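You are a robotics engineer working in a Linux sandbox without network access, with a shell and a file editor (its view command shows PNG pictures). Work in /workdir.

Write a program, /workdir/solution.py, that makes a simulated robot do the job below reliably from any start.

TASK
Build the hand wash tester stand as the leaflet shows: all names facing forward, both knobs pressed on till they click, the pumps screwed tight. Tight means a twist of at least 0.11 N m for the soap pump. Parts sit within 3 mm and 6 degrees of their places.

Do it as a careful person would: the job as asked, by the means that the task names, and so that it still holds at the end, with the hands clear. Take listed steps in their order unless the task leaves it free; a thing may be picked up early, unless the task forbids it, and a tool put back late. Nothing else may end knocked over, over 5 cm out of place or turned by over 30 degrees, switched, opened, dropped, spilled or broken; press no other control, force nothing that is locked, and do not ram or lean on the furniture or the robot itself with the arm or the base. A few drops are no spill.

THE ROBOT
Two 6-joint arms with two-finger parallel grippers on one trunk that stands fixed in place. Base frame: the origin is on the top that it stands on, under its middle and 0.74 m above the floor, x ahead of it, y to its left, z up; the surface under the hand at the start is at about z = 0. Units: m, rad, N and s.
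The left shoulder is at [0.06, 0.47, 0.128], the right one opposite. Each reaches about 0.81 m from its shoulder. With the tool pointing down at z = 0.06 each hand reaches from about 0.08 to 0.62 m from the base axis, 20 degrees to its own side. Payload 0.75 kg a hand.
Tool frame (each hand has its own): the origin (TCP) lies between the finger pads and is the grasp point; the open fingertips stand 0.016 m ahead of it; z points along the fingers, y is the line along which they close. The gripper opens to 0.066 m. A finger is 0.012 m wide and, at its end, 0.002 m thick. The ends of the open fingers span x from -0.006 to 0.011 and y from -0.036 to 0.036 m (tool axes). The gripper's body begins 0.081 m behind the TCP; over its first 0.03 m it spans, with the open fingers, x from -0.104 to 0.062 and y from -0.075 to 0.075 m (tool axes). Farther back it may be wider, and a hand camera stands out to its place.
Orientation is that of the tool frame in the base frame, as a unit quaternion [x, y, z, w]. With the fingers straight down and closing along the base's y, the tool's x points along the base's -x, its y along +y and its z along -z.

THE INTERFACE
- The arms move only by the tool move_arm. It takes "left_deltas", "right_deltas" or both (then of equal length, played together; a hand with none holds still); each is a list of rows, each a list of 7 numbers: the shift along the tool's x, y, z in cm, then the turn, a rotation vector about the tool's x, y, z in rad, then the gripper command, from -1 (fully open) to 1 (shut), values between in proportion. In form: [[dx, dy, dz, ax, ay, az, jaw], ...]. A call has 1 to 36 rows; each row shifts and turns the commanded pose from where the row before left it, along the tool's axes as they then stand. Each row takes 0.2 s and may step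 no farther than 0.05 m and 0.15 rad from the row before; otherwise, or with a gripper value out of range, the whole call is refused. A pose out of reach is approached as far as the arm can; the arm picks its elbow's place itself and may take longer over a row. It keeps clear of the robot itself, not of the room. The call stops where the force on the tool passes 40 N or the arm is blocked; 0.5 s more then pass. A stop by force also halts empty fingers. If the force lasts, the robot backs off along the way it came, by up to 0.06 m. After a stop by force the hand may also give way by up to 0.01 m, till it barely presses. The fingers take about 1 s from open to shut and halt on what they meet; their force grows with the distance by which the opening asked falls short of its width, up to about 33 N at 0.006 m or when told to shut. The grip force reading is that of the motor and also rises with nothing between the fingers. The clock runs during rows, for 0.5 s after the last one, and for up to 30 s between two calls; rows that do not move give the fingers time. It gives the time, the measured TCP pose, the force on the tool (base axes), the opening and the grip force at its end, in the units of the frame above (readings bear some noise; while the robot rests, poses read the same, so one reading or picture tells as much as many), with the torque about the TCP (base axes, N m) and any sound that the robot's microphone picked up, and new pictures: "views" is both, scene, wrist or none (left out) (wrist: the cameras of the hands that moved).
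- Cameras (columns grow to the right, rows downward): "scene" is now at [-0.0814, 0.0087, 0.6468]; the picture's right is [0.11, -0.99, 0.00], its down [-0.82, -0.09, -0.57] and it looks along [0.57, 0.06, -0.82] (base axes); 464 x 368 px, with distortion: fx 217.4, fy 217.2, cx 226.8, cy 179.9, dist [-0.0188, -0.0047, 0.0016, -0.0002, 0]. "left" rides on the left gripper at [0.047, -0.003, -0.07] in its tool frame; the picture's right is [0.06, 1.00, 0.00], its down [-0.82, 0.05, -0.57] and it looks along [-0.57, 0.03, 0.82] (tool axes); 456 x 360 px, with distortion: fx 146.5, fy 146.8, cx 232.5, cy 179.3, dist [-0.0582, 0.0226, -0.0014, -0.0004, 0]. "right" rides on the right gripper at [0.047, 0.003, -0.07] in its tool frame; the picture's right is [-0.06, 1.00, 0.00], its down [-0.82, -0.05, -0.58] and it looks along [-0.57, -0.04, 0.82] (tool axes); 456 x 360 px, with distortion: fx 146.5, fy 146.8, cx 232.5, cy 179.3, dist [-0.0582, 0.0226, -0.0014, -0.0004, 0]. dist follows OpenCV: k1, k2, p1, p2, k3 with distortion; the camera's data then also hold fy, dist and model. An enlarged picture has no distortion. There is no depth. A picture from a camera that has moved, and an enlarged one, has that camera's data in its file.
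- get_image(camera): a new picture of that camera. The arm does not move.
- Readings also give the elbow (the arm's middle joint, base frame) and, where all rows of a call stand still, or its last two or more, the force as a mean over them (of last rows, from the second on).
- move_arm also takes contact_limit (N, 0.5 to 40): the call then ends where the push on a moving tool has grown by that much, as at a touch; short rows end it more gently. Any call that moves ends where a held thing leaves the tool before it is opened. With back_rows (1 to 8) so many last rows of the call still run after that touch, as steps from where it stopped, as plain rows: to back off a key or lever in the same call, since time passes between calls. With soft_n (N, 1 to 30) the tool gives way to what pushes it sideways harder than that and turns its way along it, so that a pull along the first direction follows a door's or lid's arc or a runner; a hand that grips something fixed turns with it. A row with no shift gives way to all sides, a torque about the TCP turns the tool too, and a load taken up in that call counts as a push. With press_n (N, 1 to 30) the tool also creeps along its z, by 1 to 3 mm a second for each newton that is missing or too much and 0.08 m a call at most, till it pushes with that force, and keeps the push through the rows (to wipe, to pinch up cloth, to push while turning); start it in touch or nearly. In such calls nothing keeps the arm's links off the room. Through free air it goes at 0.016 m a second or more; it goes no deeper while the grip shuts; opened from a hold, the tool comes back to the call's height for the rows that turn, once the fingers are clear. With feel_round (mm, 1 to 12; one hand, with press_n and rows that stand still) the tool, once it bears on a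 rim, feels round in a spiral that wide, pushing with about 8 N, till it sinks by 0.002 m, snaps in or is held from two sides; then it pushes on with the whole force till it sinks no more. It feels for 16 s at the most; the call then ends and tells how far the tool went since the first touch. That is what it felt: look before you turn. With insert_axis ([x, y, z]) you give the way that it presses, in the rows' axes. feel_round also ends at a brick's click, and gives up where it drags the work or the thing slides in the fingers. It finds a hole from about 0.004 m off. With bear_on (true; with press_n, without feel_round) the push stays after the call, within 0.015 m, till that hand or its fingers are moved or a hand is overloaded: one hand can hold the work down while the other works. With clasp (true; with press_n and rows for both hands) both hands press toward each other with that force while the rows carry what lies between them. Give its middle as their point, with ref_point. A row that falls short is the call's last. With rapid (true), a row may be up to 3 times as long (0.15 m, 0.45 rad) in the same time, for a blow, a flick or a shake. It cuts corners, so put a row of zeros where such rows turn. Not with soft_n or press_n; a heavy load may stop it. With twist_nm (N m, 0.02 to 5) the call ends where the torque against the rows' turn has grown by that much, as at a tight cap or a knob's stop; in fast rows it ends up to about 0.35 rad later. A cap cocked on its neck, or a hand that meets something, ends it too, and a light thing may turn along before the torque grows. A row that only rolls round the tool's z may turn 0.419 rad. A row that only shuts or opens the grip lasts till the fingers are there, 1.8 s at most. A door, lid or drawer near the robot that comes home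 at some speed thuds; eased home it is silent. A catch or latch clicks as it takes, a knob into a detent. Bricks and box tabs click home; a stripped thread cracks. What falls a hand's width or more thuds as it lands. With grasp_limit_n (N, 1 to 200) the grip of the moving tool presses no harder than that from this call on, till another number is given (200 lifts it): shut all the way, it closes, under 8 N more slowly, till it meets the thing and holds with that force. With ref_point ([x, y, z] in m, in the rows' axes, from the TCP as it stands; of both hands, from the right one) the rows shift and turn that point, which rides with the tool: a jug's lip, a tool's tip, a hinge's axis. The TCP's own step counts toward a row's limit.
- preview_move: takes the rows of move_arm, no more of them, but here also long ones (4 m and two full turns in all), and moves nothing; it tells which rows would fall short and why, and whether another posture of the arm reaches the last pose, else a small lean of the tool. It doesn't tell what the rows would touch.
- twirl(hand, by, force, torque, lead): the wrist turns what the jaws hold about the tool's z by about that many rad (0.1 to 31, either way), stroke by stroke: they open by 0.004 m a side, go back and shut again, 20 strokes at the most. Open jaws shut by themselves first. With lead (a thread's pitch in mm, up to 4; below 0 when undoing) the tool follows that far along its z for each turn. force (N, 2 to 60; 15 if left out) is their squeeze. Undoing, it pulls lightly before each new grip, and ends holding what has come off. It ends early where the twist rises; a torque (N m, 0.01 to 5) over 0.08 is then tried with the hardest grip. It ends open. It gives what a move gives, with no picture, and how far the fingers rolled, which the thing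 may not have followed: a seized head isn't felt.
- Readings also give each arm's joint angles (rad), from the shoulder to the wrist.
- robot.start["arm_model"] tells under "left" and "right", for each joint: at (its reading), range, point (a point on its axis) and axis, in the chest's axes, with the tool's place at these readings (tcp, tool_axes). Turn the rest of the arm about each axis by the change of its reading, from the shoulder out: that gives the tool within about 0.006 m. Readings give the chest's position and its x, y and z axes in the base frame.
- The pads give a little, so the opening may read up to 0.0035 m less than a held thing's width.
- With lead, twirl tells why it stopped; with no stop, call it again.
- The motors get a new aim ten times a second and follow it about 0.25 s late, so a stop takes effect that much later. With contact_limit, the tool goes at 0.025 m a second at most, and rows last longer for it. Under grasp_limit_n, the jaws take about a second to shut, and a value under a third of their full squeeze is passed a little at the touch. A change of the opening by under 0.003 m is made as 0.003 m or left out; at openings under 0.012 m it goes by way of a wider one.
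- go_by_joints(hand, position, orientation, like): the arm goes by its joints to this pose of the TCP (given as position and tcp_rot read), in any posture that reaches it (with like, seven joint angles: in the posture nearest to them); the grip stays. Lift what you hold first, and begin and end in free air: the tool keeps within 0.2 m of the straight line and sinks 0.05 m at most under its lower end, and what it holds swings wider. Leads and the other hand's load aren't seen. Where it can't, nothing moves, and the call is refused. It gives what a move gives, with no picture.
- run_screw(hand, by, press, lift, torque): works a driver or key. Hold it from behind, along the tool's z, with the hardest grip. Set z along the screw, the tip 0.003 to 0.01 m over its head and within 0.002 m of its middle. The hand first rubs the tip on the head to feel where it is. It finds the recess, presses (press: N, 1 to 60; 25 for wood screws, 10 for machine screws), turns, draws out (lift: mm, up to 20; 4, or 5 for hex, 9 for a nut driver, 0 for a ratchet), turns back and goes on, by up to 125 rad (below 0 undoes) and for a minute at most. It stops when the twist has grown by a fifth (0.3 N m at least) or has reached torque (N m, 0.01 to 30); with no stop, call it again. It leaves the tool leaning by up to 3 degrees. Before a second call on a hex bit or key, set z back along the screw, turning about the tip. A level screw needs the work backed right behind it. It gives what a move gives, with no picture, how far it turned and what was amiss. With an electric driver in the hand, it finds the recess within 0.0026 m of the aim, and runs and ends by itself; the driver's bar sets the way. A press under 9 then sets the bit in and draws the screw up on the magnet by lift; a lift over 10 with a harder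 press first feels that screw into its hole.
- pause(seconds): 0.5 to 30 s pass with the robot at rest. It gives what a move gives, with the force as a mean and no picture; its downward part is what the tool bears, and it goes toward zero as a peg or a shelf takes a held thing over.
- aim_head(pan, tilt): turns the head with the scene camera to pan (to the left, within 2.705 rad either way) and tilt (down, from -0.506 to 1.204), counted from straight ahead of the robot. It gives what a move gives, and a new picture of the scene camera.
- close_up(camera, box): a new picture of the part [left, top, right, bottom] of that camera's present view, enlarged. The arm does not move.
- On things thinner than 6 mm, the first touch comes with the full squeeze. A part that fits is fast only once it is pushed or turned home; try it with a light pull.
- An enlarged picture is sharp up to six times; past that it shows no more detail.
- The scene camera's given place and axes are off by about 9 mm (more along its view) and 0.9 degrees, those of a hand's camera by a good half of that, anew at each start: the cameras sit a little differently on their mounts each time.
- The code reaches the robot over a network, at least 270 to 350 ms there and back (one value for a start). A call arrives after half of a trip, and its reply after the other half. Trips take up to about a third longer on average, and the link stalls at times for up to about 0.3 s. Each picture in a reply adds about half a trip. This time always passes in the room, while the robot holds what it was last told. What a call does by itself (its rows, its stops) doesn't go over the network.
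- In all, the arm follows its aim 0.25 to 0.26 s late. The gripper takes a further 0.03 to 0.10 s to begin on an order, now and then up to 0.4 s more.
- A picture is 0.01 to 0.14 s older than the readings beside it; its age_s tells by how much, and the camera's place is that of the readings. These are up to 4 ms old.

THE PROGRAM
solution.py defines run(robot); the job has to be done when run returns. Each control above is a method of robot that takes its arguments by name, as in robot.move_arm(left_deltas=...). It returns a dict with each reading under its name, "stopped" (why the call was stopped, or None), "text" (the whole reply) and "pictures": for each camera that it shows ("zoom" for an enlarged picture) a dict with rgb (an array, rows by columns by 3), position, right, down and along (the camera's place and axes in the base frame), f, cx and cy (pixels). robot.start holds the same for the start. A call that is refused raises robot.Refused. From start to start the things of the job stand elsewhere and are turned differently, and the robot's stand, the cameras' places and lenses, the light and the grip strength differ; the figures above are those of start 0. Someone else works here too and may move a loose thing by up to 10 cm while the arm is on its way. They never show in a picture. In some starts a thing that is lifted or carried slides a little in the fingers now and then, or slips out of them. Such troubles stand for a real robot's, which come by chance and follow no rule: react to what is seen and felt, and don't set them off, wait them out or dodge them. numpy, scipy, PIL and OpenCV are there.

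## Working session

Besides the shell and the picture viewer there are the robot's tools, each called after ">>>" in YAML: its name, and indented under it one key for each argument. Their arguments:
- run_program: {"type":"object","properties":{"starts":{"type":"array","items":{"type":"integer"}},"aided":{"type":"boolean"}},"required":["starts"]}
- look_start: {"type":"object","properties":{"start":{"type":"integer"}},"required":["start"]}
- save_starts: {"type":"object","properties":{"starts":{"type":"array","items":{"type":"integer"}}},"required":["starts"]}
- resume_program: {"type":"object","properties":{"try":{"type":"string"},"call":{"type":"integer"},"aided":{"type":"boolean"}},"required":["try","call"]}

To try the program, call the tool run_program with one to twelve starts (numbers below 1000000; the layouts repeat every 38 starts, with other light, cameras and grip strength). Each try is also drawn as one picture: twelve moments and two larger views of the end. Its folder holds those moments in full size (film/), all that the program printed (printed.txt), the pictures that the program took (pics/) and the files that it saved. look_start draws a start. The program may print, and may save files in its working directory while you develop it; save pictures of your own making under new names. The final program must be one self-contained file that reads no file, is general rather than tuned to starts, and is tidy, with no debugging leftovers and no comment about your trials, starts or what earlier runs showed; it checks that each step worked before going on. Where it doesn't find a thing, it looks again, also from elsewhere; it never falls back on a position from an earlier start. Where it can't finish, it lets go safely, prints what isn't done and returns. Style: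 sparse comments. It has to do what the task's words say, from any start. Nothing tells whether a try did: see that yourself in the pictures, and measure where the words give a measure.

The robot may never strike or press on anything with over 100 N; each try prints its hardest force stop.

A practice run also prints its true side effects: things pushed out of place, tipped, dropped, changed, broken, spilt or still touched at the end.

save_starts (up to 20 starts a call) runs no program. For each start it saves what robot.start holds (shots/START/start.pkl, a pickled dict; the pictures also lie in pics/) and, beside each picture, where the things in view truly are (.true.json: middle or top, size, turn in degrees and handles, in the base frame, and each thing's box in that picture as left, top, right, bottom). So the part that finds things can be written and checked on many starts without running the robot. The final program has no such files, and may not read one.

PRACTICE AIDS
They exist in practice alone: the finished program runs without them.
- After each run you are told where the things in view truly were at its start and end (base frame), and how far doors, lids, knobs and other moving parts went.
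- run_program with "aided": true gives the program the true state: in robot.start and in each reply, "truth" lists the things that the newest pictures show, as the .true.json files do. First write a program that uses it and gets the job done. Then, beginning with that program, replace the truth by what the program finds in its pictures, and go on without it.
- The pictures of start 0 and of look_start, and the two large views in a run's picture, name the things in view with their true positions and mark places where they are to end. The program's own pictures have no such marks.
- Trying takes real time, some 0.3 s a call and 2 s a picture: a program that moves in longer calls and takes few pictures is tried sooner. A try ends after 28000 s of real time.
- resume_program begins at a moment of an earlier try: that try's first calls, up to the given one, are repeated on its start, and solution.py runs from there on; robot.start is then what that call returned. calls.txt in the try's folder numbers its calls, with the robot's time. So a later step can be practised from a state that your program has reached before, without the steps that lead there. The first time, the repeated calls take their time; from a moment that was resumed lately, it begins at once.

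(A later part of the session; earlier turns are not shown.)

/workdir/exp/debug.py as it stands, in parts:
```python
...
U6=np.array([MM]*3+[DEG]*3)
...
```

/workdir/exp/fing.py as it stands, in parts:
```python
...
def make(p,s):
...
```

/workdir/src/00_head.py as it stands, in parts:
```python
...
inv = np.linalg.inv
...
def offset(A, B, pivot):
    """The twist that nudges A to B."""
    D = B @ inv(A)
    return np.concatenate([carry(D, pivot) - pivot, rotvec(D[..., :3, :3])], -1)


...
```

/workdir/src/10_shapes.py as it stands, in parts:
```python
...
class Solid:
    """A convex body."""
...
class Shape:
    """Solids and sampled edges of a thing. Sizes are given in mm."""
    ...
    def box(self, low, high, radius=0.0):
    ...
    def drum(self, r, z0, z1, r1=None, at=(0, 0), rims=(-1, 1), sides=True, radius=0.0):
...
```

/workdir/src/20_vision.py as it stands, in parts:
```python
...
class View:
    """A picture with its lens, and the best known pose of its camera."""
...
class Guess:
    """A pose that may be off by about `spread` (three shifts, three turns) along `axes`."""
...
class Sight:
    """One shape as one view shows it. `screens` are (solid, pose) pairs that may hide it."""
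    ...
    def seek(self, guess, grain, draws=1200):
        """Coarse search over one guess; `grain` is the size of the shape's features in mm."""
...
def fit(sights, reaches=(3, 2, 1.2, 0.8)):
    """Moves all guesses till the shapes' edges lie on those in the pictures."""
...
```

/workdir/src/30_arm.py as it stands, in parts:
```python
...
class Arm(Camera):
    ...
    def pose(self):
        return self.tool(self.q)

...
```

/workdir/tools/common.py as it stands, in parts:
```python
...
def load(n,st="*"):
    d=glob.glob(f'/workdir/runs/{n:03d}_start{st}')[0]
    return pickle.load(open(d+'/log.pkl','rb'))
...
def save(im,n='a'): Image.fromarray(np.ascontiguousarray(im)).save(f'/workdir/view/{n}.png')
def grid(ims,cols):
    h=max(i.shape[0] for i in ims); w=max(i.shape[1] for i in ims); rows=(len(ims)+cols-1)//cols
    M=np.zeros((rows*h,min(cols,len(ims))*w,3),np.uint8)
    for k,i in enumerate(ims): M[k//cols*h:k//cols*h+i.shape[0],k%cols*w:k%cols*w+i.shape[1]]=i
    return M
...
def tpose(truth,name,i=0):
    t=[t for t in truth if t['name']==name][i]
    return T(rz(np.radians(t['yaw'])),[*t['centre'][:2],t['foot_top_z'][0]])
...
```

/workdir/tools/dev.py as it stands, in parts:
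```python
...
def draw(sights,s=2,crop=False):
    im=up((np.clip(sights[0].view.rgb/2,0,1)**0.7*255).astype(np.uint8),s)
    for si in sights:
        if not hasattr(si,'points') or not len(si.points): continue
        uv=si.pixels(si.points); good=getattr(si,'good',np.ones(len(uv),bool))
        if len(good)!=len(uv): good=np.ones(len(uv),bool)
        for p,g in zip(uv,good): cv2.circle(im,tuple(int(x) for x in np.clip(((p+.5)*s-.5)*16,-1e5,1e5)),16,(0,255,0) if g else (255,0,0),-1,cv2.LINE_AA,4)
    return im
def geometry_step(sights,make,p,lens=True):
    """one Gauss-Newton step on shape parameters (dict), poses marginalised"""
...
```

```bash
cd /workdir; cat src/50_calibration.py exp/debug.py exp/e3.py; cat tools/dev.py tools/common.py; cat runs/006_start4/debug.txt
```

```text
# ---------------------------------------------------------------- calibration

def whitener(covariance, floor):
    return np.linalg.cholesky(inv(covariance + np.diag(np.repeat(floor, 3) ** 2))).T


def finger_sights(view, opening, mount):
    view.fingers = []
    return [Sight(view, shape, "black", Guess(shift(side * opening / 2 * Y)), mount) for side, shape in FINGERS.items()]


def find_mount(arm, views):
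    """Where the camera sits on the hand, from the open fingers in its pictures."""
    mount = Guess(arm.nominal_mount, (6, 6, 6, 0.5, 0.5, 0.5))
    sights = [sight for view in views for sight in finger_sights(view, arm.opening, mount)]
    best, width = np.zeros((1, 6)), 1.2
    rng = np.random.default_rng(0)
    for blur in (6, 4, 2.5, 1.5):
        tries = best[rng.integers(len(best), size=500)] + rng.normal(0, width, (500, 6)) * [1, 1, 1, 0, 0, 0]
        score = sum(s.contrast(s.varied(s.points, mount, tries), blur) for s in sights[:6] if s.choose())
        best, width = tries[np.argsort(-score)[:6]], width * 0.4
        mount.u = best[0]
    fit(sights)
    return mount


def viewpoints(target, distances, count, tilt=1.1, seed=0):
    """Random tool poses whose camera has the target in clear view, beside the fingers."""
    rng = np.random.default_rng(seed)
    lean, roll = rng.uniform(-np.pi, np.pi, (2, count))
    poses = spin(Z, lean) @ spin(Y, np.pi - rng.uniform(0, tilt, count)) @ spin(Z, roll)
    ahead = np.outer(rng.uniform(*distances, count), unit(np.array([-0.12, 0, 1]))) + [0.047, 0, -0.07]
    return shift(target) @ poses @ shift(-ahead)


def calibration_poses(room, arm, target, count):
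    poses = viewpoints(target, (0.22, 0.42), 4000)
    q = arm.solve(poses)
    q = q[(arm.leeway(q) > 0.2) & (poses[:, 2, 3] > 0.19) & (np.abs(q[:, 3]) < 1.6)]
    q = q[room.transit_gap(arm, q) > 0.04]
    chosen = [arm.q]
    for _ in range(count):
        apart = norm((q[:, None] - np.array(chosen)) * [2, 2, 1.5, 1, 1.5, 0.5], axis=2).min(1)
        chosen.append(q[np.argmax(apart)])
    return arm.tool(np.array(sorted(chosen[1:], key=lambda q: q[3] + q[5])))


def adjust(room, base, records, mounts):
    """Solves for the joints' zeros, the cameras' places and the base's pose. Returns each record's misfit."""
    per_arm = np.concatenate([np.array([1, 1, 1, 3, 3, 5]) * DEG, np.repeat([6 * MM, 0.5 * DEG], 3)])
    spread = np.concatenate([per_arm, per_arm, np.array([6, 6, 10]) * MM, np.full(3, 0.7 * DEG),
                             np.array([20, 20, 0.2]) * MM, np.array([0.05, 0.05, 3]) * DEG])
    start = base.pose

    def apply(u):
        x = (u * spread).reshape(-1, 6)
        for arm, zero, twist in zip(room.arms, x[0:4:2], x[1:4:2]):
            arm.zero, arm.mount = zero, nudge(arm.nominal_mount, twist, arm.nominal_mount[:3, 3])
        room.head.error = nudge(np.eye(4), x[4], np.zeros(3))
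        base.pose = nudge(start, x[5], start[:3, 3])

    def misfits(u):
        apply(u)
        rows = [weight @ offset(seen.pose, then @ inv(base.pose) @ camera.locate(view).pose, seen.pivot)
                for camera, view, then, seen, weight in records]
        rows += [whitener(seen.covariance, (0.4 * MM, 0.1 * DEG)) @ offset(seen.pose, arm.mount, seen.pivot)
                 for arm, seen in mounts.items()]
        return np.concatenate(rows + [u])

    result = least_squares(misfits, least_squares(misfits, np.zeros(36), max_nfev=6).x, loss="soft_l1", f_scale=2, max_nfev=12)
    return norm(misfits(result.x)[:6 * len(records)].reshape(-1, 6), axis=1)


def base_record(room, base, camera, view, spread):
    """Measures a camera's pose against the base."""
    rough = Guess(view.pose, spread)
    sight = Sight(view, base.shape, "wood", Guess(base.pose), rough, room.screens(base))
    sight.seek(rough, 6, 3000)
    fit([sight], (5, 3))
    sight.camera = seen = Guess(rough.pose, (30, 30, 30, 10, 10, 10), base.pose[:3, 3])
    fit([sight])
    if sight.share < 0.75 or sight.count < 80:
        return []
    return [(camera, view, base.pose, seen, whitener(0.2 * seen.covariance, (0.25 * MM, 0.08 * DEG)))]


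def calibrate(room, base):
    """Looks at the base from many sides and fits the arms' errors. False if the pictures don't agree."""
    corners = carry(base.pose, base.shape.corners)
    records, mounts = base_record(room, base, room.head, room.head.shoot(corners), (3, 3, 3, 0.2, 0.2, 0.2)), {}
    for arm in room.arms:
        views, nominal = [], []
        for pose in calibration_poses(room, arm, base.pose[:3, 3], 9):
            room.travel(arm, pose, 0.035)
            views.append(arm.shoot())
            nominal.append(offset(arm.nominal_mount, inv(arm.read_pose()) @ views[-1].given, np.zeros(3)))
        room.park(arm)
        arm.nominal_mount = nudge(arm.nominal_mount, np.mean(nominal, 0), np.zeros(3))
        mounts[arm] = find_mount(arm, views)
        arm.mount = mounts[arm].pose
        for view in views:
            records += base_record(room, base, arm, arm.locate(view), (10, 10, 10, 3, 3, 4))
    good = [record for record, misfit in zip(records, adjust(room, base, records, mounts)) if misfit < 7]
    if min(sum(record[0] is arm for record in good) for arm in room.arms) < 7:
        return False
    misfit = adjust(room, base, good, mounts)
    note("calibrated", len(records), misfit.round(1), [(a.zero / DEG, offset(a.nominal_mount, a.mount, a.mount[:3, 3]) / U6) for a in room.arms])
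    return True


import pickle, time
np.set_printoptions(precision=2,suppress=True,linewidth=220)
U6=np.array([MM]*3+[DEG]*3)
LOG=[]; _out=open('debug.txt','w'); _now=[0,0]; TRUTH={}
def note(*a):
    print('[%d %.0fs]'%tuple(_now),*[round(float(x),3) if isinstance(x,(float,np.floating)) else x for x in a],file=_out,flush=True)
_call=Link.call
def _logged(self,name,**k):
    _now[0]+=1
    r=_call(self,name,**k); _now[1]=self.state['time_s']
    if 'truth' in r: TRUTH['now']=r['truth']
    extra=[l for l in r['text'].split('\n') if not l.startswith(('left_','right_','chest','head pan','time_s','left joints allow','right joints allow')) and 'times; it has' not in l and l.strip()]
    if extra and name!='get_image': note('   >>',name,{a:b for a,b in k.items() if 'deltas' not in a},' | '.join(extra))
    return r
Link.call=_logged
class T_:
    def __init__(s,name,shape,pose): s.name=name; s.shape=shape; s.pose=pose
def run(robot):
    room=Room(robot); shapes=dict(base=base_shape(),bottle=bottle_shape(),tile=tile_shape(),bar=bar_shape(),knob=knob_shape(),pump=Shape(5).drum(55,0,45))
    for t in robot.start['truth']:
        k=t['name'].split()[-1]
        if k in shapes: room.things.append(T_(t['name'],shapes[k],frame(turn(Z*t['yaw']*DEG),[*t['centre'][:2],max(0,t['foot_top_z'][0])])))
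    room.things.append(T_('holder',holder_shape(),shift((.385,-.27,0))))
    for a in room.arms: a.take_over()
    room.park()
    room.head.wide=View(room.link.call('aim_head',pan=0,tilt=1.0)['pictures']['scene'])
    base=room.things[0]; b0=base.pose.copy()
    print(calibrate(room,base), offset(b0,base.pose,b0[:3,3])/U6)
    out=[]
    for x in ((0.03,0.3),(0.28,0.68)):
        for y in ((-.48,-.14),(-.17,.17),(.14,.5)):
            out.append(('survey',room.head.shoot(np.array([(a,b,c) for a in x for b in y for c in (0,.05)]),0)))
    for name,arm,n,d in (('green tester bottle',0,4,(.18,.22)),('purple scent tile',0,3,(.16,.2)),('locking bar',0,2,(.25,.3)),('post',0,3,(.2,.25)),('locking knob',1,3,(.14,.2)),('soap pump',1,4,(.18,.24)),('holder',1,2,(.25,.3)),('locking bar',1,2,(.2,.3))):
        arm=room.arms[arm]; room.park(room.other(arm))
        th=[t for t in room.things if t.name==name]
        P=carry(th[len(th)//2].pose,th[len(th)//2].shape.corners) if th else carry(base.pose,np.array([(-.155,-.05,0),(-.06,.05,0),(-.136,.016,.1)]))
        poses=viewpoints((P.min(0)+P.max(0))/2,d,3000,1.3); q=arm.solve(poses); k=(arm.leeway(q)>.1)&(abs(q[:,3])<1.6); q=q[k]; poses=poses[k]; k=room.transit_gap(arm,q)>.03; poses=poses[k]
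        ch=[np.array([0,0,-1.])]
        for i in range(n):
            j=np.argmax(norm(poses[:,None,:3,2]-np.array(ch),axis=2).min(1)); ch.append(poses[j,:3,2])
            room.travel(arm,poses[j]); out.append((name,arm.shoot(P)))
    # fine positioning
    rng=np.random.default_rng(1); room.travel(arm,shift((.3,-.06,.16))@spin(Y,np.pi)); v=arm.shoot(P)
    for i in range(8):
        goal=nudge(v.tool,rng.normal(0,[.002]*3+[.01]*3),v.tool[:3,3]); errs=[]
        for j in range(3):
            arm.glide(goal,start=v.q,dwell=2); w=arm.shoot(P); arm.learn(v.q,arm.solve(goal),w.q); v=w; errs.append(offset(goal,v.tool,goal[:3,3])[:3]/MM)
        note(*errs,(v.q-arm.solve(goal))*1000,arm.trim.ravel()*1000)
    pickle.dump(dict(views=[(n,dict(v.__dict__,fingers=[(s.corners,p) for s,p in v.fingers],maps={})) for n,v in out],truth=robot.start['truth'],base=base.pose),open('log.pkl','wb'))
# loads src/*.py into this namespace, plus drawing helpers
import glob, pickle, sys, time
for _f in sorted(glob.glob('/workdir/src/*.py')): exec(compile(open(_f).read(),_f,'exec'))
sys.path.insert(0,'/workdir/tools')
from common import load, save, grid, tpose, gam, up, lg
np.set_printoptions(precision=2,suppress=True,linewidth=200)
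U6=np.array([MM]*3+[DEG]*3)
def views(L,tag):
    out=[]
    for n,k,r in L:
        if k.get('tag')==tag:
            v=View(list(r['pictures'].values())[0]); v.k=k; v.truth=r.get('truth'); out.append(v)
    return out
def draw(sights,s=2,crop=False):
    im=up((np.clip(sights[0].view.rgb/2,0,1)**0.7*255).astype(np.uint8),s)
    for si in sights:
        if not hasattr(si,'points') or not len(si.points): continue
        uv=si.pixels(si.points); good=getattr(si,'good',np.ones(len(uv),bool))
        if len(good)!=len(uv): good=np.ones(len(uv),bool)
        for p,g in zip(uv,good): cv2.circle(im,tuple(int(x) for x in np.clip(((p+.5)*s-.5)*16,-1e5,1e5)),16,(0,255,0) if g else (255,0,0),-1,cv2.LINE_AA,4)
    return im
def geometry_step(sights,make,p,lens=True):
    """one Gauss-Newton step on shape parameters (dict), poses marginalised"""
    keys=list(p); shapes=[make({**p,k:p[k]+0.02}) for k in keys]; s0=make(p)
    n=len(keys)+4; H=np.eye(n)*1e-2; b=np.zeros(n); rms=[]
    if not lens: H[-4:-1,-4:-1]*=1e9
    for s in sights:
        uv=s.pixels(s.points); m=s.misses(uv); J=[]
        eye=carry(inv(s.thing.pose),s.camera.pose[:3,3])
        if not len(m): continue
        d=unit(s.points-s0.points[s.index])
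        for sh in shapes:
            P=s.points+sh.points[s.index]-s0.points[s.index]+d*(sh.radius-s0.radius)[s.index,None]
            J.append((s.misses(s.pixels(P))-m)/0.02)
        z=s.view.focal[0]/146.5
        J+= [s.normal[:,0]*z,s.normal[:,1]*z,np.sum((uv-s.view.centre)*s.normal,1)*0.01,s.outline*1.0]
        J=np.array(J); K=np.vstack([(s.misses(s.varied(s.points,g,g.u+1e-3*np.eye(6)))-m)/1e-3 for g in (s.thing,s.camera)])
        w=s.weight/(1+(m/np.maximum(0.7,0.3*s.scale))**2)**2*4
        A=(K*w)@K.T+np.eye(12)*0.2; C=(J*w)@K.T
        H+=(J*w)@J.T-C@inv(A)@C.T; b+=J@(w*m)-C@inv(A)@(K@(w*m)); rms.append(np.sqrt(np.sum(w*m*m)/w.sum()))
    d=-np.linalg.solve(H,b); sd=np.sqrt(np.diag(inv(H)))
    print('rms %.3f'%np.mean(rms),' '.join('%s=%.2f(%.2f)'%(k,p[k]+d[i],sd[i]) for i,k in enumerate(keys)),'cx,cy,f%,bloom',d[-4:],sd[-4:])
    return {k:p[k]+d[i] for i,k in enumerate(keys)}
import numpy as np, pickle, cv2, glob, sys
from scipy.spatial.transform import Rotation as Rot
from PIL import Image
np.set_printoptions(precision=4,suppress=True,linewidth=180)
def rx(a): return Rot.from_rotvec([a,0,0]).as_matrix()
def ry(a): return Rot.from_rotvec([0,a,0]).as_matrix()
def rz(a): return Rot.from_rotvec([0,0,a]).as_matrix()
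def T(R,p):
    M=np.eye(4); M[:3,:3]=R; M[:3,3]=p; return M
def ap(M,P): return np.asarray(P)@M[:3,:3].T+M[:3,3]
def ex(v): return T(Rot.from_rotvec(v[3:6]).as_matrix(),v[:3])
def lg(M): return np.r_[M[:3,3],Rot.from_matrix(M[:3,:3]).as_rotvec()]
inv=np.linalg.inv
class Cam:
    def __init__(s,c):
        s.rgb=c['rgb']; s.f=c['f']; s.fy=c.get('fy',c['f']); s.cx=c['cx']; s.cy=c['cy']; s.dist=np.array(c.get('dist',[0]*5),float)
        R=np.array([c['right'],c['down'],c['along']]).T
        s.pose=T(Rot.from_matrix(R).as_matrix(),c['position'])
    def proj(s,P,pose=None):
        Q=ap(inv(s.pose if pose is None else pose),P); x=Q[...,0]/Q[...,2]; y=Q[...,1]/Q[...,2]
        k1,k2,p1,p2,k3=s.dist; r=x*x+y*y; k=1+k1*r+k2*r*r
        return np.stack([s.cx+s.f*(x*k+2*p1*x*y+p2*(r+2*x*x)),s.cy+s.fy*(y*k+p1*(r+2*y*y)+2*p2*x*y)],-1)
def load(n,st="*"):
    d=glob.glob(f'/workdir/runs/{n:03d}_start{st}')[0]
    return pickle.load(open(d+'/log.pkl','rb'))
def ortho(cam,M,xr,yr,z,res=0.00025,pose=None):
    X,Y=np.meshgrid(np.arange(xr[0],xr[1],res),np.arange(yr[1],yr[0],-res))
    uv=cam.proj(ap(M,np.stack([X,Y,X*0+z],-1)),pose).astype(np.float32)
    return cv2.remap(cam.rgb,uv[...,0],uv[...,1],cv2.INTER_CUBIC)
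def save(im,n='a'): Image.fromarray(np.ascontiguousarray(im)).save(f'/workdir/view/{n}.png')
def grid(ims,cols):
    h=max(i.shape[0] for i in ims); w=max(i.shape[1] for i in ims); rows=(len(ims)+cols-1)//cols
    M=np.zeros((rows*h,min(cols,len(ims))*w,3),np.uint8)
    for k,i in enumerate(ims): M[k//cols*h:k//cols*h+i.shape[0],k%cols*w:k%cols*w+i.shape[1]]=i
    return M
def pics(L,tag):
    out=[]
    for n,k,r in L:
        if k.get('tag')==tag:
            c=Cam(list(r['pictures'].values())[0]); c.k=k; c.truth=r.get('truth'); out.append(c)
    return out
def ruled(im,xr,yr,res,step=0.02):
    im=im.copy()
    for x in np.arange(np.ceil(xr[0]/step)*step,xr[1]-1e-9,step):
        u=int(round((x-xr[0])/res)); im[::6,min(u,im.shape[1]-1)]=(255,0,0); cv2.putText(im,'%d'%round(x*1000),(u,12),0,0.4,(255,255,0))
    for y in np.arange(np.ceil(yr[0]/step+1e-6)*step,yr[1],step):
        v=int(round((yr[1]-y)/res)); im[min(v,im.shape[0]-1),::6]=(255,0,0); cv2.putText(im,'%d'%round(y*1000),(0,v),0,0.4,(255,255,0))
    return im
def tpose(truth,name,i=0):
    t=[t for t in truth if t['name']==name][i]
    return T(rz(np.radians(t['yaw'])),[*t['centre'][:2],t['foot_top_z'][0]])
gam=lambda im:(255*(im/255.)**0.6).astype(np.uint8)
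up=lambda im,s=2:cv2.resize(im,None,fx=s,fy=s,interpolation=cv2.INTER_CUBIC)
[44 112s] calibrated 19 [0.7 6.  2.8 1.6 2.8 4.5 2.3 1.3 1.1 1.6 2.7 2.4 2.1 1.1 2.4 5.5 2.  2.  2.3] [(array([ 0.78, -0.03, -0.19, -1.75, -1.18,  1.89]), array([ 0.75,  1.91,  1.67, -0.17,  0.3 ,  0.15])), (array([-0.65, -0.38, -0.32,  1.54, -1.29,  2.65]), array([ 4.4 ,  3.56, -2.39,  0.03, -0.47,  0.31]))]
[115 334s] [-0.23  0.2   0.74] [-0.14  0.09 -0.04] [0.06 0.48 0.04] [ 0.12 -0.54  0.72  0.68 -3.1   2.4 ] [ 0.    2.08  0.   -0.55  2.4  -1.02  0.    0.    1.68  0.    0.   -0.86]
[121 340s] [-0.7   1.4   2.13] [ 0.22 -1.74 -0.31] [ 0.77  1.03 -1.12] [-0.47  4.65 -3.7   0.36 -1.62  0.11] [-1.05 -1.18 -1.74 -1.85  2.4  -0.86 -1.68  0.   -5.03  0.29  1.8  -3.4 ]
[127 347s] [-0.38  0.14 -2.51] [-0.15 -0.13 -0.6 ] [-0.54 -0.8   2.27] [ 0.36 -6.53  2.82 -0.54  0.64  0.51] [-1.49 -1.18 -4.06 -2.21  2.4   0.41 -1.68  0.15 -5.03  0.29  2.69 -3.4 ]
[133 354s] [-0.8  -1.28  0.13] [-0.27 -0.46 -0.45] [ 0.24  1.32 -0.37] [ 0.41  1.58 -1.26  1.3  -4.7  -2.29] [-1.49 -1.58 -3.17 -1.74 -1.21  0.41 -1.34  1.25 -4.92  0.29  2.87 -1.62]
[139 360s] [ 0.74  1.3  -1.32] [0.48 0.85 0.6 ] [-0.5  -0.81 -0.59] [ 0.2  -0.69  3.08 -0.33  1.28  1.24] [-1.94 -1.58 -1.   -0.47  0.05 -0.7  -1.34  5.05 -4.92  0.29  1.68  0.54]
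[145 367s] [0.65 0.17 1.42] [-0.6   0.17 -0.24] [-1.3  -0.35  0.07] [ 0.94 -1.78  2.59  2.47  1.64  0.21] [-3.14 -1.3   0.29 -2.28 -1.1  -1.45 -1.41  4.39 -3.1   0.29  1.8  -0.35]
[151 374s] [-0.35  0.5   1.28] [ 0.22 -0.63  0.6 ] [ 0.05 -0.19 -1.86] [ 0.8   1.65  3.6  -2.57 -3.1   0.92] [-3.59 -1.81 -2.11 -0.48 -3.   -3.94 -1.41  0.94 -3.56 -1.26 -4.57 -3.72]
[157 380s] [0.13 0.97 0.84] [-0.7  -1.44 -0.41] [ 0.21 -0.15 -0.07] [-0.03 -0.37  0.78 -1.24 -0.81 -0.46] [-3.59 -1.81 -0.89  1.3  -7.73 -2.63 -0.33  0.96 -3.02 -1.26 -6.07 -3.72]
```

```bash
cd /workdir
cat > tools/l6.py <<'E'
exec(open('/workdir/tools/dev.py').read())
def revive(d):
    v=View.__new__(View); v.__dict__.update(d); v.fingers=[(Solid(c),p) for c,p in d['fingers']]; v.maps={}; return v
L=load(6); V=[(n,revive(d)) for n,d in L['views']]
show=lambda v:(np.clip(v.rgb/2,0,1)**0.7*255).astype(np.uint8)
E
cat > /tmp/a.py <<'E'
exec(open('/workdir/tools/l6.py').read())
print([n for n,v in V])
for t in L['truth']: print({k:v for k,v in t.items() if k in('name','centre','size','yaw','foot_top_z','tilt')})
save(grid([show(v) for n,v in V[6:18]],4),'a'); save(grid([show(v) for n,v in V[18:]],4),'b'); save(grid([show(v) for n,v in V[:6]],3),'c')
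E
python /tmp/a.py
```

```text
['survey', 'survey', 'survey', 'survey', 'survey', 'survey', 'green tester bottle', 'green tester bottle', 'green tester bottle', 'green tester bottle', 'purple scent tile', 'purple scent tile', 'purple scent tile', 'locking bar', 'locking bar', 'post', 'post', 'post', 'locking knob', 'locking knob', 'locking knob', 'soap pump', 'soap pump', 'soap pump', 'soap pump', 'holder', 'holder', 'locking bar', 'locking bar']
{'name': 'tester base', 'centre': [0.319, 0.011, 0.048], 'size': [0.304, 0.1, 0.097], 'yaw': -86.0, 'tilt': 0, 'foot_top_z': [0.0, 0.097]}
{'name': 'pink tester bottle', 'centre': [0.506, 0.274, 0.047], 'size': [0.042, 0.042, 0.094], 'yaw': -123.0, 'tilt': 0, 'foot_top_z': [0.0, 0.094]}
{'name': 'pink scent tile', 'centre': [0.277, 0.234, 0.015], 'size': [0.044, 0.012, 0.03], 'yaw': -164.0, 'tilt': 0, 'foot_top_z': [0.0, 0.03]}
{'name': 'yellow tester bottle', 'centre': [0.583, 0.388, 0.047], 'size': [0.042, 0.042, 0.094], 'yaw': 126.0, 'tilt': 0, 'foot_top_z': [0.0, 0.094]}
{'name': 'yellow scent tile', 'centre': [0.134, 0.235, 0.015], 'size': [0.044, 0.012, 0.03], 'yaw': -175.0, 'tilt': 0, 'foot_top_z': [0.0, 0.03]}
{'name': 'green tester bottle', 'centre': [0.358, 0.386, 0.047], 'size': [0.042, 0.042, 0.094], 'yaw': -39.0, 'tilt': 0, 'foot_top_z': [0.0, 0.094]}
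{'name': 'green scent tile', 'centre': [0.131, 0.134, 0.015], 'size': [0.044, 0.012, 0.03], 'yaw': -101.0, 'tilt': 0, 'foot_top_z': [0.0, 0.03]}
{'name': 'purple tester bottle', 'centre': [0.395, 0.225, 0.047], 'size': [0.042, 0.042, 0.094], 'yaw': -23.0, 'tilt': 0, 'foot_top_z': [0.0, 0.094]}
{'name': 'purple scent tile', 'centre': [0.115, 0.024, 0.015], 'size': [0.044, 0.012, 0.03], 'yaw': 142.0, 'tilt': 0, 'foot_top_z': [0.0, 0.03]}
{'name': 'locking bar', 'centre': [0.447, -0.029, 0.015], 'size': [0.3, 0.04, 0.007], 'yaw': -86.0, 'tilt': 0, 'foot_top_z': [0.012, 0.019]}
{'name': 'soap pump', 'centre': [0.453, -0.367, 0.019], 'size': [0.03, 0.041, 0.107], 'yaw': 77.0, 'tilt': 100, 'foot_top_z': [-0.008, 0.046]}
{'name': 'soap pump', 'centre': [0.217, -0.097, 0.019], 'size': [0.03, 0.041, 0.107], 'yaw': -55.0, 'tilt': 100, 'foot_top_z': [-0.008, 0.046]}
{'name': 'soap pump', 'centre': [0.229, -0.252, 0.019], 'size': [0.03, 0.041, 0.107], 'yaw': -143.0, 'tilt': 100, 'foot_top_z': [-0.008, 0.046]}
{'name': 'soap pump', 'centre': [0.385, -0.38, 0.019], 'size': [0.03, 0.041, 0.107], 'yaw': -143.0, 'tilt': 100, 'foot_top_z': [-0.008, 0.046]}
{'name': 'locking knob', 'centre': [0.202, 0.046, 0.009], 'size': [0.02, 0.02, 0.018], 'yaw': 50.0, 'tilt': 0, 'foot_top_z': [0.0, 0.018]}
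{'name': 'locking knob', 'centre': [0.189, -0.194, 0.009], 'size': [0.02, 0.02, 0.018], 'yaw': 79.0, 'tilt': 0, 'foot_top_z': [0.0, 0.018]}
```

View /workdir/view/a.png

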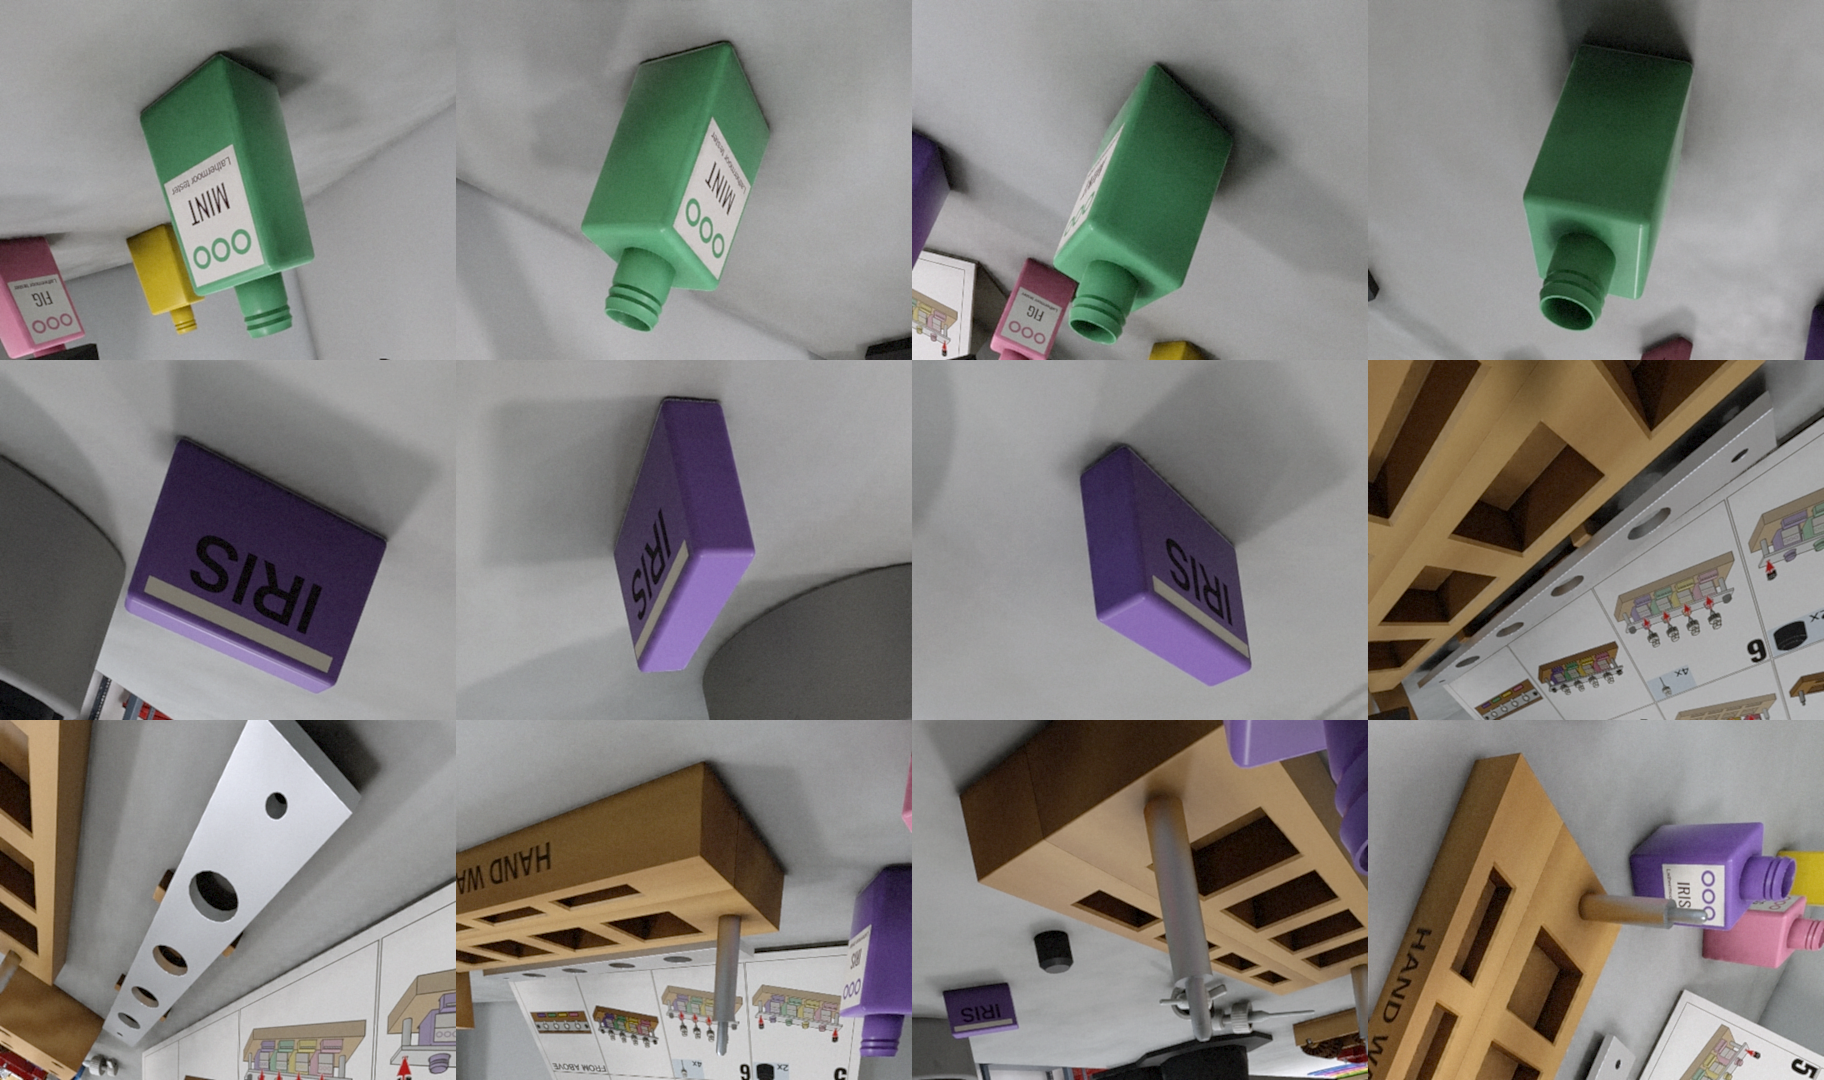

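View /workdir/view/b.png

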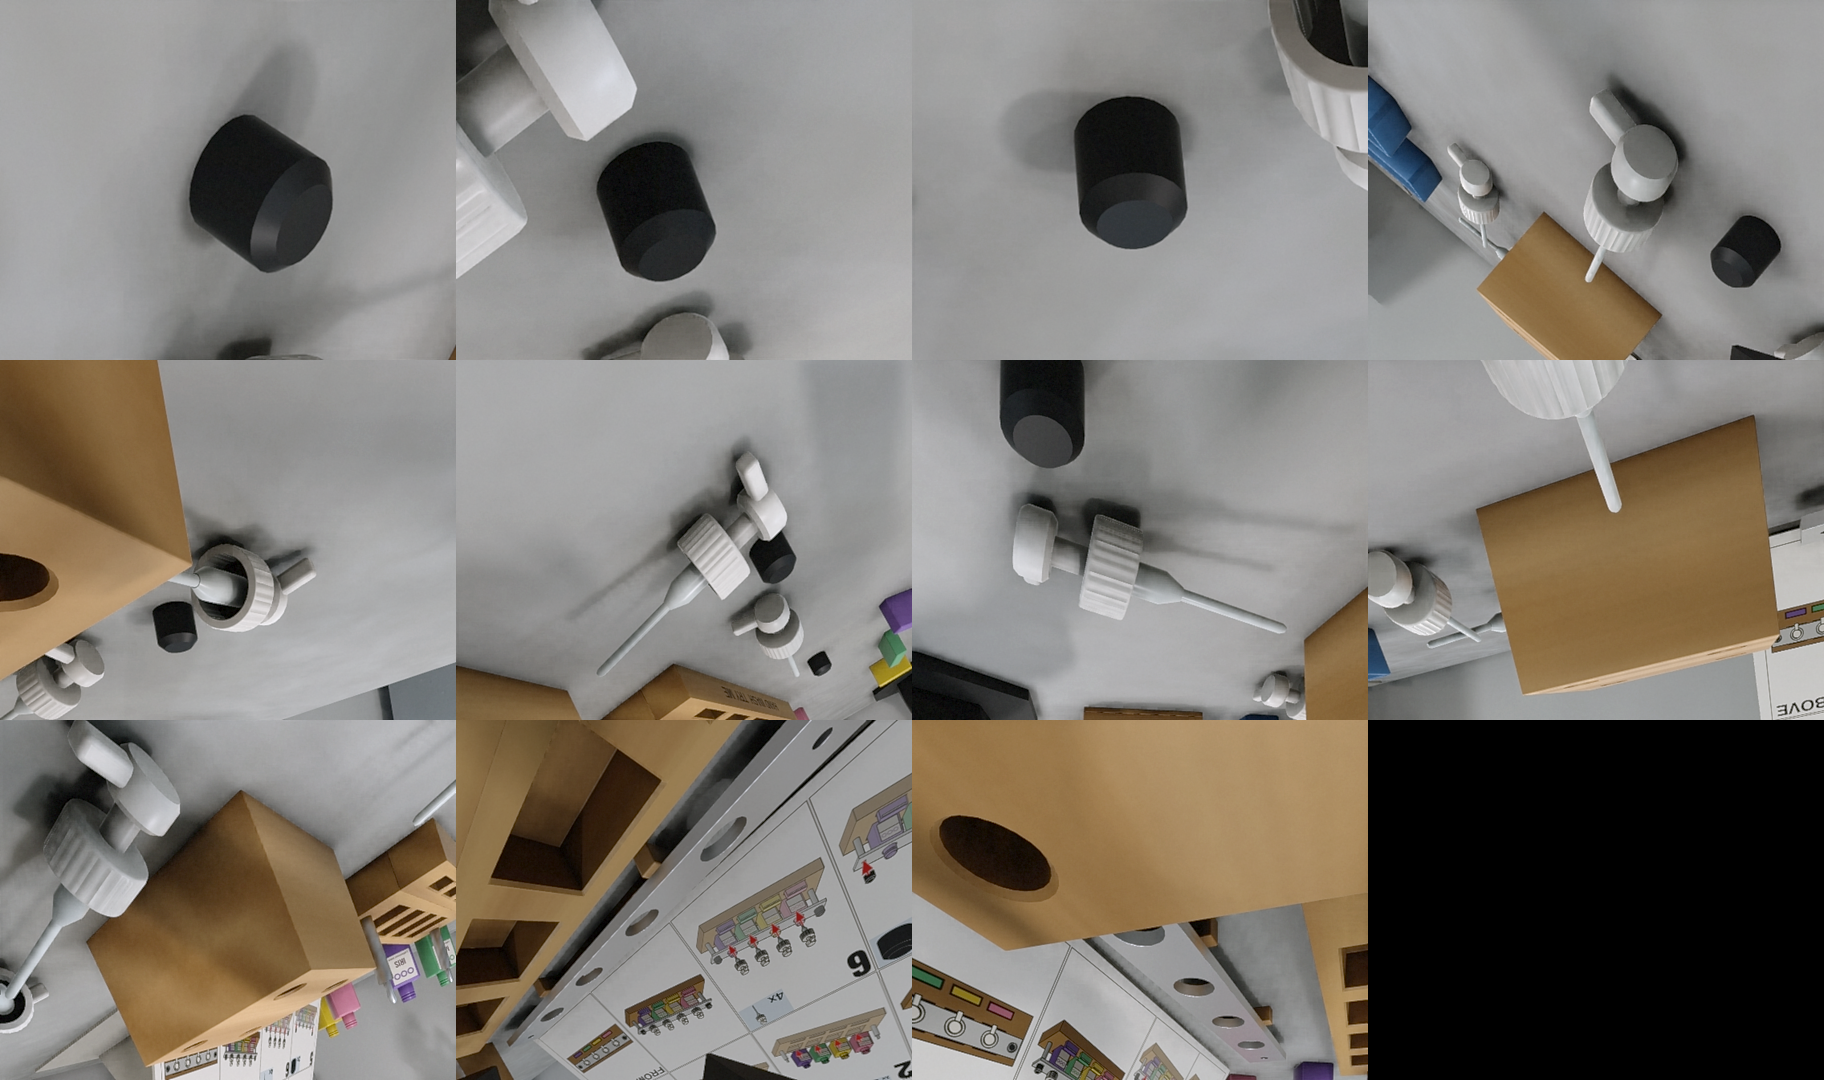

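```bash
cd /workdir; cat > /tmp/a.py <<'E'
exec(open('/workdir/tools/l6.py').read())
T=L['truth']; G=L['base']@inv(tpose(T,'tester base'))
def go(tag,make,p,tone,pose,spread,grain,extra=()):
    vs=[v for n,v in V if n==tag]+[V[i][1] for i in extra]
    g=Guess(pose,spread); sh=make(p)
    ss=[Sight(v,sh,tone,g,Guess(v.pose,(.7,.7,.7,.25,.25,.25))) for v in vs]
    print(ss[0].seek(g,grain)); fit(ss,(6,4,3,2,1.2,.8))
    for i in range(4):
        p=geometry_step(ss,make,p,False); sh=make(p)
        for s in ss: s.shape=sh
        fit(ss,(2,1.2,.8))
    print(tag,[round(s.share,2) for s in ss],offset(pose,g.pose,pose[:3,3])/U6,[s.camera.u for s in ss])
    return [draw([s],1) for s in ss]
ims=go('green tester bottle',lambda p:Shape(2.5).box((-21,-21,0),(21,21,p['sh']),p['r']).drum(p['n'],p['sh'],84,rims=()).drum(p['n2'],84,p['top'],rims=(1,)),dict(sh=72.1,r=2,n=11,n2=11,top=94),'green',G@tpose(T,'green tester bottle'),(6,6,.3,0,0,3),4)
ims+=go('purple scent tile',lambda p:Shape(2).box((-p['l'],-p['w'],0),(p['l'],p['w'],p['h']),p['r']),dict(l=22,w=6,h=30,r=1.4),'purple',G@tpose(T,'purple scent tile'),(6,6,.3,0,0,3),3)
ims+=go('locking knob',lambda p:Shape(1.5).drum(p['r'],0,p['c']).drum(p['r'],p['c'],p['h'],p['r1'],rims=(1,),sides=False),dict(r=10,c=14,h=18,r1=7),'black',G@tpose(T,'locking knob',1),(6,6,.3,0,0,0),3)
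save(grid(ims,4))
E
python /tmp/a.py
```

```text
0.9484739788508011
rms 0.480 sh=71.83(0.31) r=1.60(0.61) n=11.19(0.21) n2=11.03(0.19) top=93.82(0.49) cx,cy,f%,bloom [-0.   -0.    0.   -0.71] [0.   0.   0.   0.56]
rms 0.525 sh=71.70(0.26) r=1.90(0.39) n=11.07(0.15) n2=10.88(0.13) top=93.95(0.42) cx,cy,f%,bloom [-0.   -0.    0.   -0.01] [0.   0.   0.   0.42]
rms 0.476 sh=71.39(0.28) r=2.15(0.46) n=11.09(0.18) n2=10.86(0.15) top=93.65(0.46) cx,cy,f%,bloom [ 0.   -0.    0.   -0.51] [0.  0.  0.  0.5]
rms 0.453 sh=71.19(0.26) r=1.35(0.49) n=11.28(0.19) n2=10.99(0.16) top=93.65(0.44) cx,cy,f%,bloom [-0.    0.   -0.   -0.82] [0.   0.   0.   0.52]
green tester bottle [np.float64(0.75), np.float64(0.5), np.float64(0.61), np.float64(0.58)] [-5.31  2.18 -0.32  0.    0.    0.15] [array([-0.99, -0.62,  0.16, -0.24, -0.04, -0.27]), array([ 1.02, -1.61,  1.37,  0.02, -0.83, -1.21]), array([-1.05,  0.99,  0.57, -0.74,  0.97,  0.23]), array([ 1.12,  1.19,  0.35,  0.98, -0.96,  0.3 ])]
0.9851387977600098
rms 0.506 l=22.00(0.25) w=5.77(0.14) h=29.87(0.38) r=1.28(0.30) cx,cy,f%,bloom [-0.    0.   -0.    0.62] [0.  0.  0.  0.6]Traceback (most recent call last):
  File "/tmp/a.py", line 15, in <module>
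    ims+=go('purple scent tile',lambda p:Shape(2).box((-p['l'],-p['w'],0),(p['l'],p['w'],p['h']),p['r']),dict(l=22,w=6,h=30,r=1.4),'purple',G@tpose(T,'purple scent tile'),(6,6,.3,0,0,3),3)
         ~~^^^^^^^^^^^^^^^^^^^^^^^^^^^^^^^^^^^^^^^^^^^^^^^^^^^^^^^^^^^^^^^^^^^^^^^^^^^^^^^^^^^^^^^^^^^^^^^^^^^^^^^^^^^^^^^^^^^^^^^^^^^^^^^^^^^^^^^^^^^^^^^^^^^^^^^^^^^^^^^^^^^^^^^^^^^^^^^^^
  File "/tmp/a.py", line 9, in go
    p=geometry_step(ss,make,p,False); sh=make(p)
  File "<string>", line 33, in geometry_step
ValueError: operands could not be broadcast together with shapes (160,) (156,) 
```

View /workdir/view/a.png

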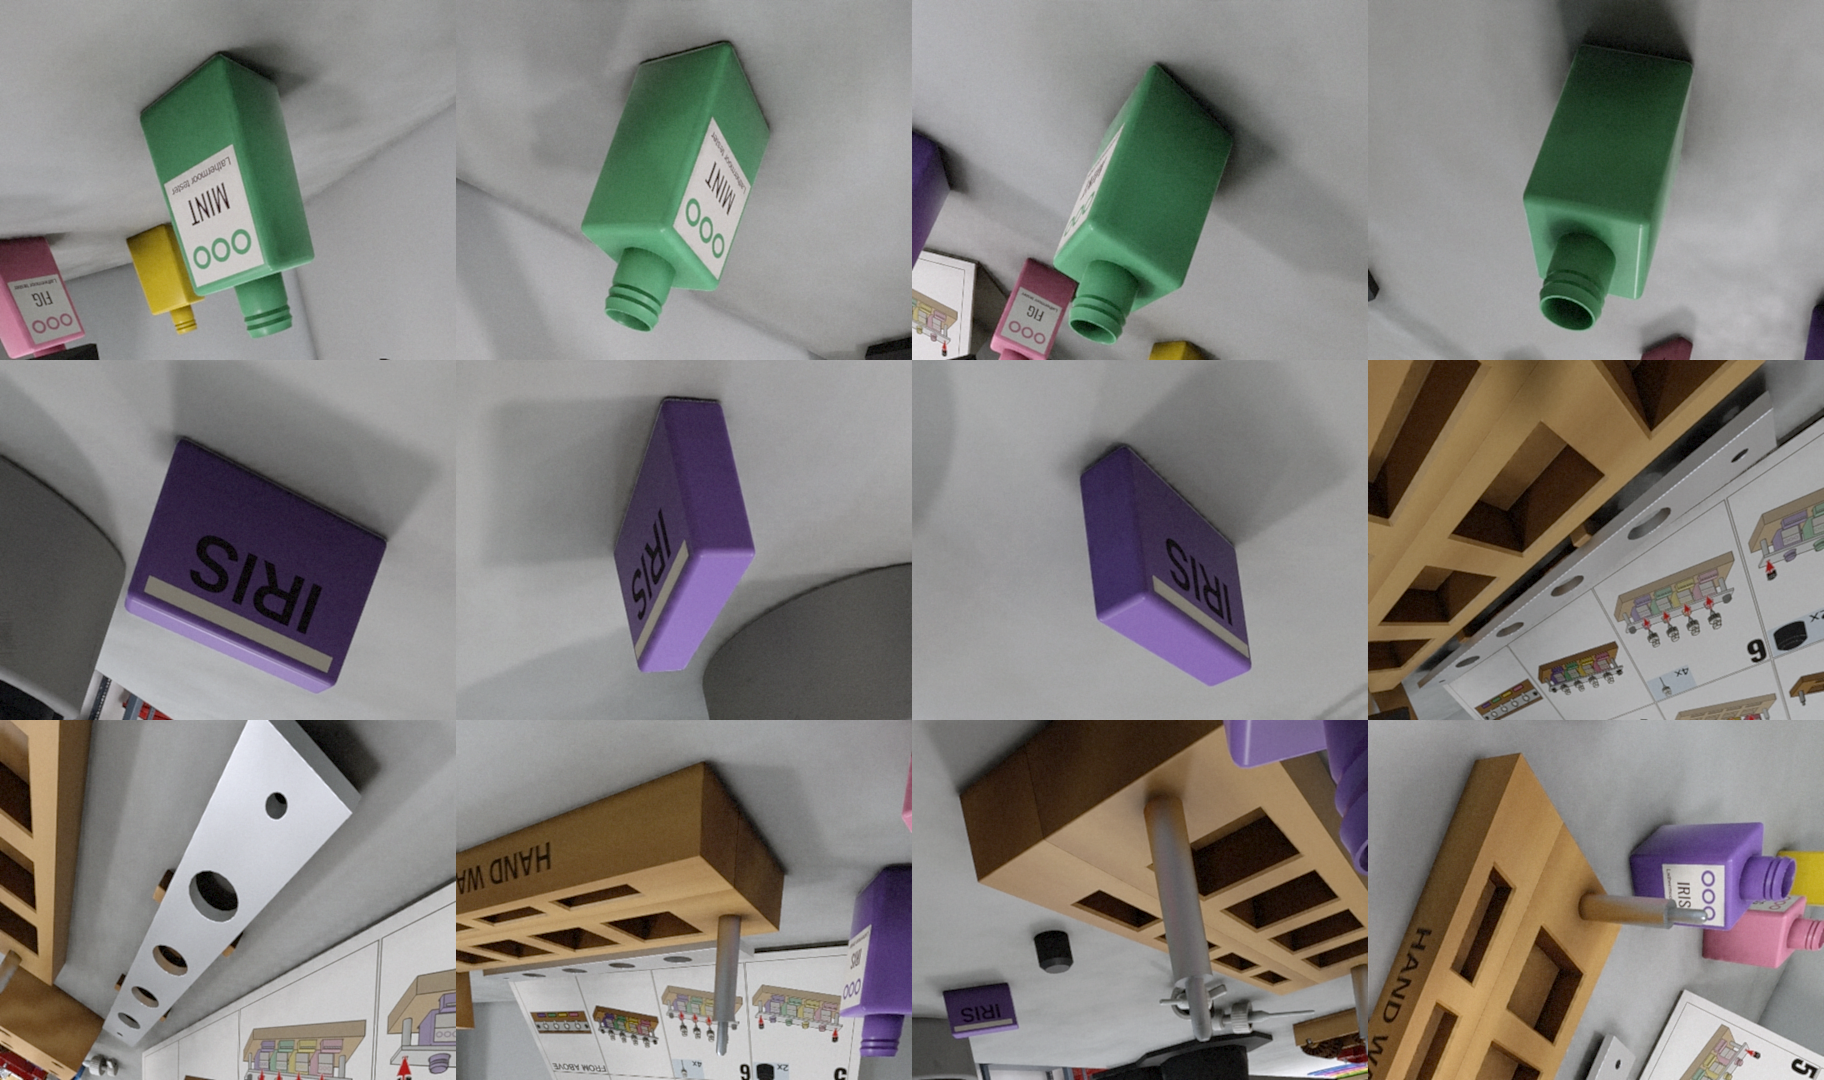

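```bash
cd /workdir; sed -i 's/^def go(tag/Shape.spread=lambda s,l:(np.arange(14)+.75)\/14.5\n_r=Shape.ring\ndef ring(s,c,r,*a,**k):\n    st=s.step; s.step=2*np.pi*r\/36; _r(s,c,r,*a,**k); s.step=st\nShape.ring=ring\ndef go(tag/; s/G=L\[.base.\]@inv(tpose(T,.tester base.))/G=shift((.007,0,0))/; s/(.7,.7,.7,.25,.25,.25)/(1.5,1.5,1.5,.4,.4,.4)/' /tmp/a.py; python /tmp/a.py | cut -c1-400
```

```text
0.9505621058340291
rms 0.429 sh=71.38(0.38) r=2.27(0.64) n=11.04(0.18) n2=10.83(0.17) top=93.10(0.70) cx,cy,f%,bloom [ 0.    0.   -0.   -0.35] [0.   0.   0.   0.52]
rms 0.381 sh=70.95(0.35) r=2.27(0.50) n=10.98(0.14) n2=10.69(0.13) top=92.62(0.61) cx,cy,f%,bloom [-0.    0.   -0.   -0.01] [0.   0.   0.   0.45]
rms 0.368 sh=70.56(0.33) r=2.20(0.50) n=10.88(0.14) n2=10.56(0.13) top=92.26(0.58) cx,cy,f%,bloom [-0.   -0.   -0.    0.22] [0.   0.   0.   0.42]
rms 0.371 sh=70.47(0.32) r=2.01(0.50) n=10.83(0.13) n2=10.48(0.13) top=92.27(0.58) cx,cy,f%,bloom [-0.   -0.   -0.    0.28] [0.   0.   0.   0.41]
green tester bottle [np.float64(0.91), np.float64(0.77), np.float64(0.63), np.float64(0.62)] [ 0.65  1.21 -0.08  0.    0.    0.26] [array([-0.83, -0.47,  0.62, -0.27, -0.39, -0.09]), array([ 0.45, -0.17,  0.52,  0.36, -2.11, -0.41]), array([-0.16,  0.49,  0.81, -0.2 ,  0.19,  0.16]), array([ 0.51,  0.1 , -0.69,  0.43, -0.66,  0.28])]
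0.9849625542050316
rms 0.463 l=22.01(0.45) w=5.87(0.19) h=29.90(0.63) r=1.29(0.25) cx,cy,f%,bloom [-0.    0.   -0.    0.08] [0.   0.   0.   0.79]
rms 0.480 l=22.04(0.45) w=5.82(0.18) h=30.03(0.63) r=1.43(0.24) cx,cy,f%,bloom [-0.    0.   -0.   -0.18] [0.   0.   0.   0.76]
rms 0.418 l=21.87(0.45) w=5.61(0.17) h=29.71(0.63) r=1.28(0.24) cx,cy,f%,bloom [-0.    0.   -0.    0.97] [0.  0.  0.  0.7]
rms 0.477 l=21.62(0.45) w=5.38(0.17) h=29.32(0.63) r=1.20(0.24) cx,cy,f%,bloom [-0.   0.  -0.   1.8] [0.   0.   0.   0.71]
purple scent tile [np.float64(1.0), np.float64(0.99), np.float64(0.98)] [ 0.84 -0.16  0.28  0.    0.    0.29] [array([-0.33, -0.6 , -0.95,  0.73,  0.11,  0.13]), array([-1.26,  1.45, -1.81,  0.03, -0.36,  0.21]), array([ 1.56, -0.85, -1.86,  0.34,  0.06, -0.32])]
0.9925773307068707
rms 0.418 r=10.03(0.20) c=14.90(0.27) h=18.18(0.32) r1=7.08(0.14) cx,cy,f%,bloom [-0.   -0.    0.    0.17] [0.   0.   0.   0.59]
rms 0.396 r=10.05(0.19) c=15.15(0.27) h=18.21(0.32) r1=7.09(0.14) cx,cy,f%,bloom [-0.   -0.   -0.    0.21] [0.   0.   0.   0.43]
rms 0.344 r=10.04(0.19) c=15.18(0.27) h=18.21(0.32) r1=7.06(0.14) cx,cy,f%,bloom [-0.    0.   -0.    0.14] [0.   0.   0.   0.43]
rms 0.335 r=10.02(0.19) c=15.18(0.27) h=18.19(0.32) r1=7.04(0.14) cx,cy,f%,bloom [-0.    0.   -0.    0.12] [0.   0.   0.   0.42]
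locking knob [np.float64(1.0), np.float64(0.97), np.float64(0.95)] [ 0.   -0.33 -0.01  0.    0.    0.  ] [array([-0.37,  0.31,  0.04,  0.06,  0.27,  0.09]), array([-0.01, -0.21,  0.14,  0.08,  0.09, -0.03]), array([ 0.37, -0.09, -0.04,  0.05, -0.14, -0.04])]
```

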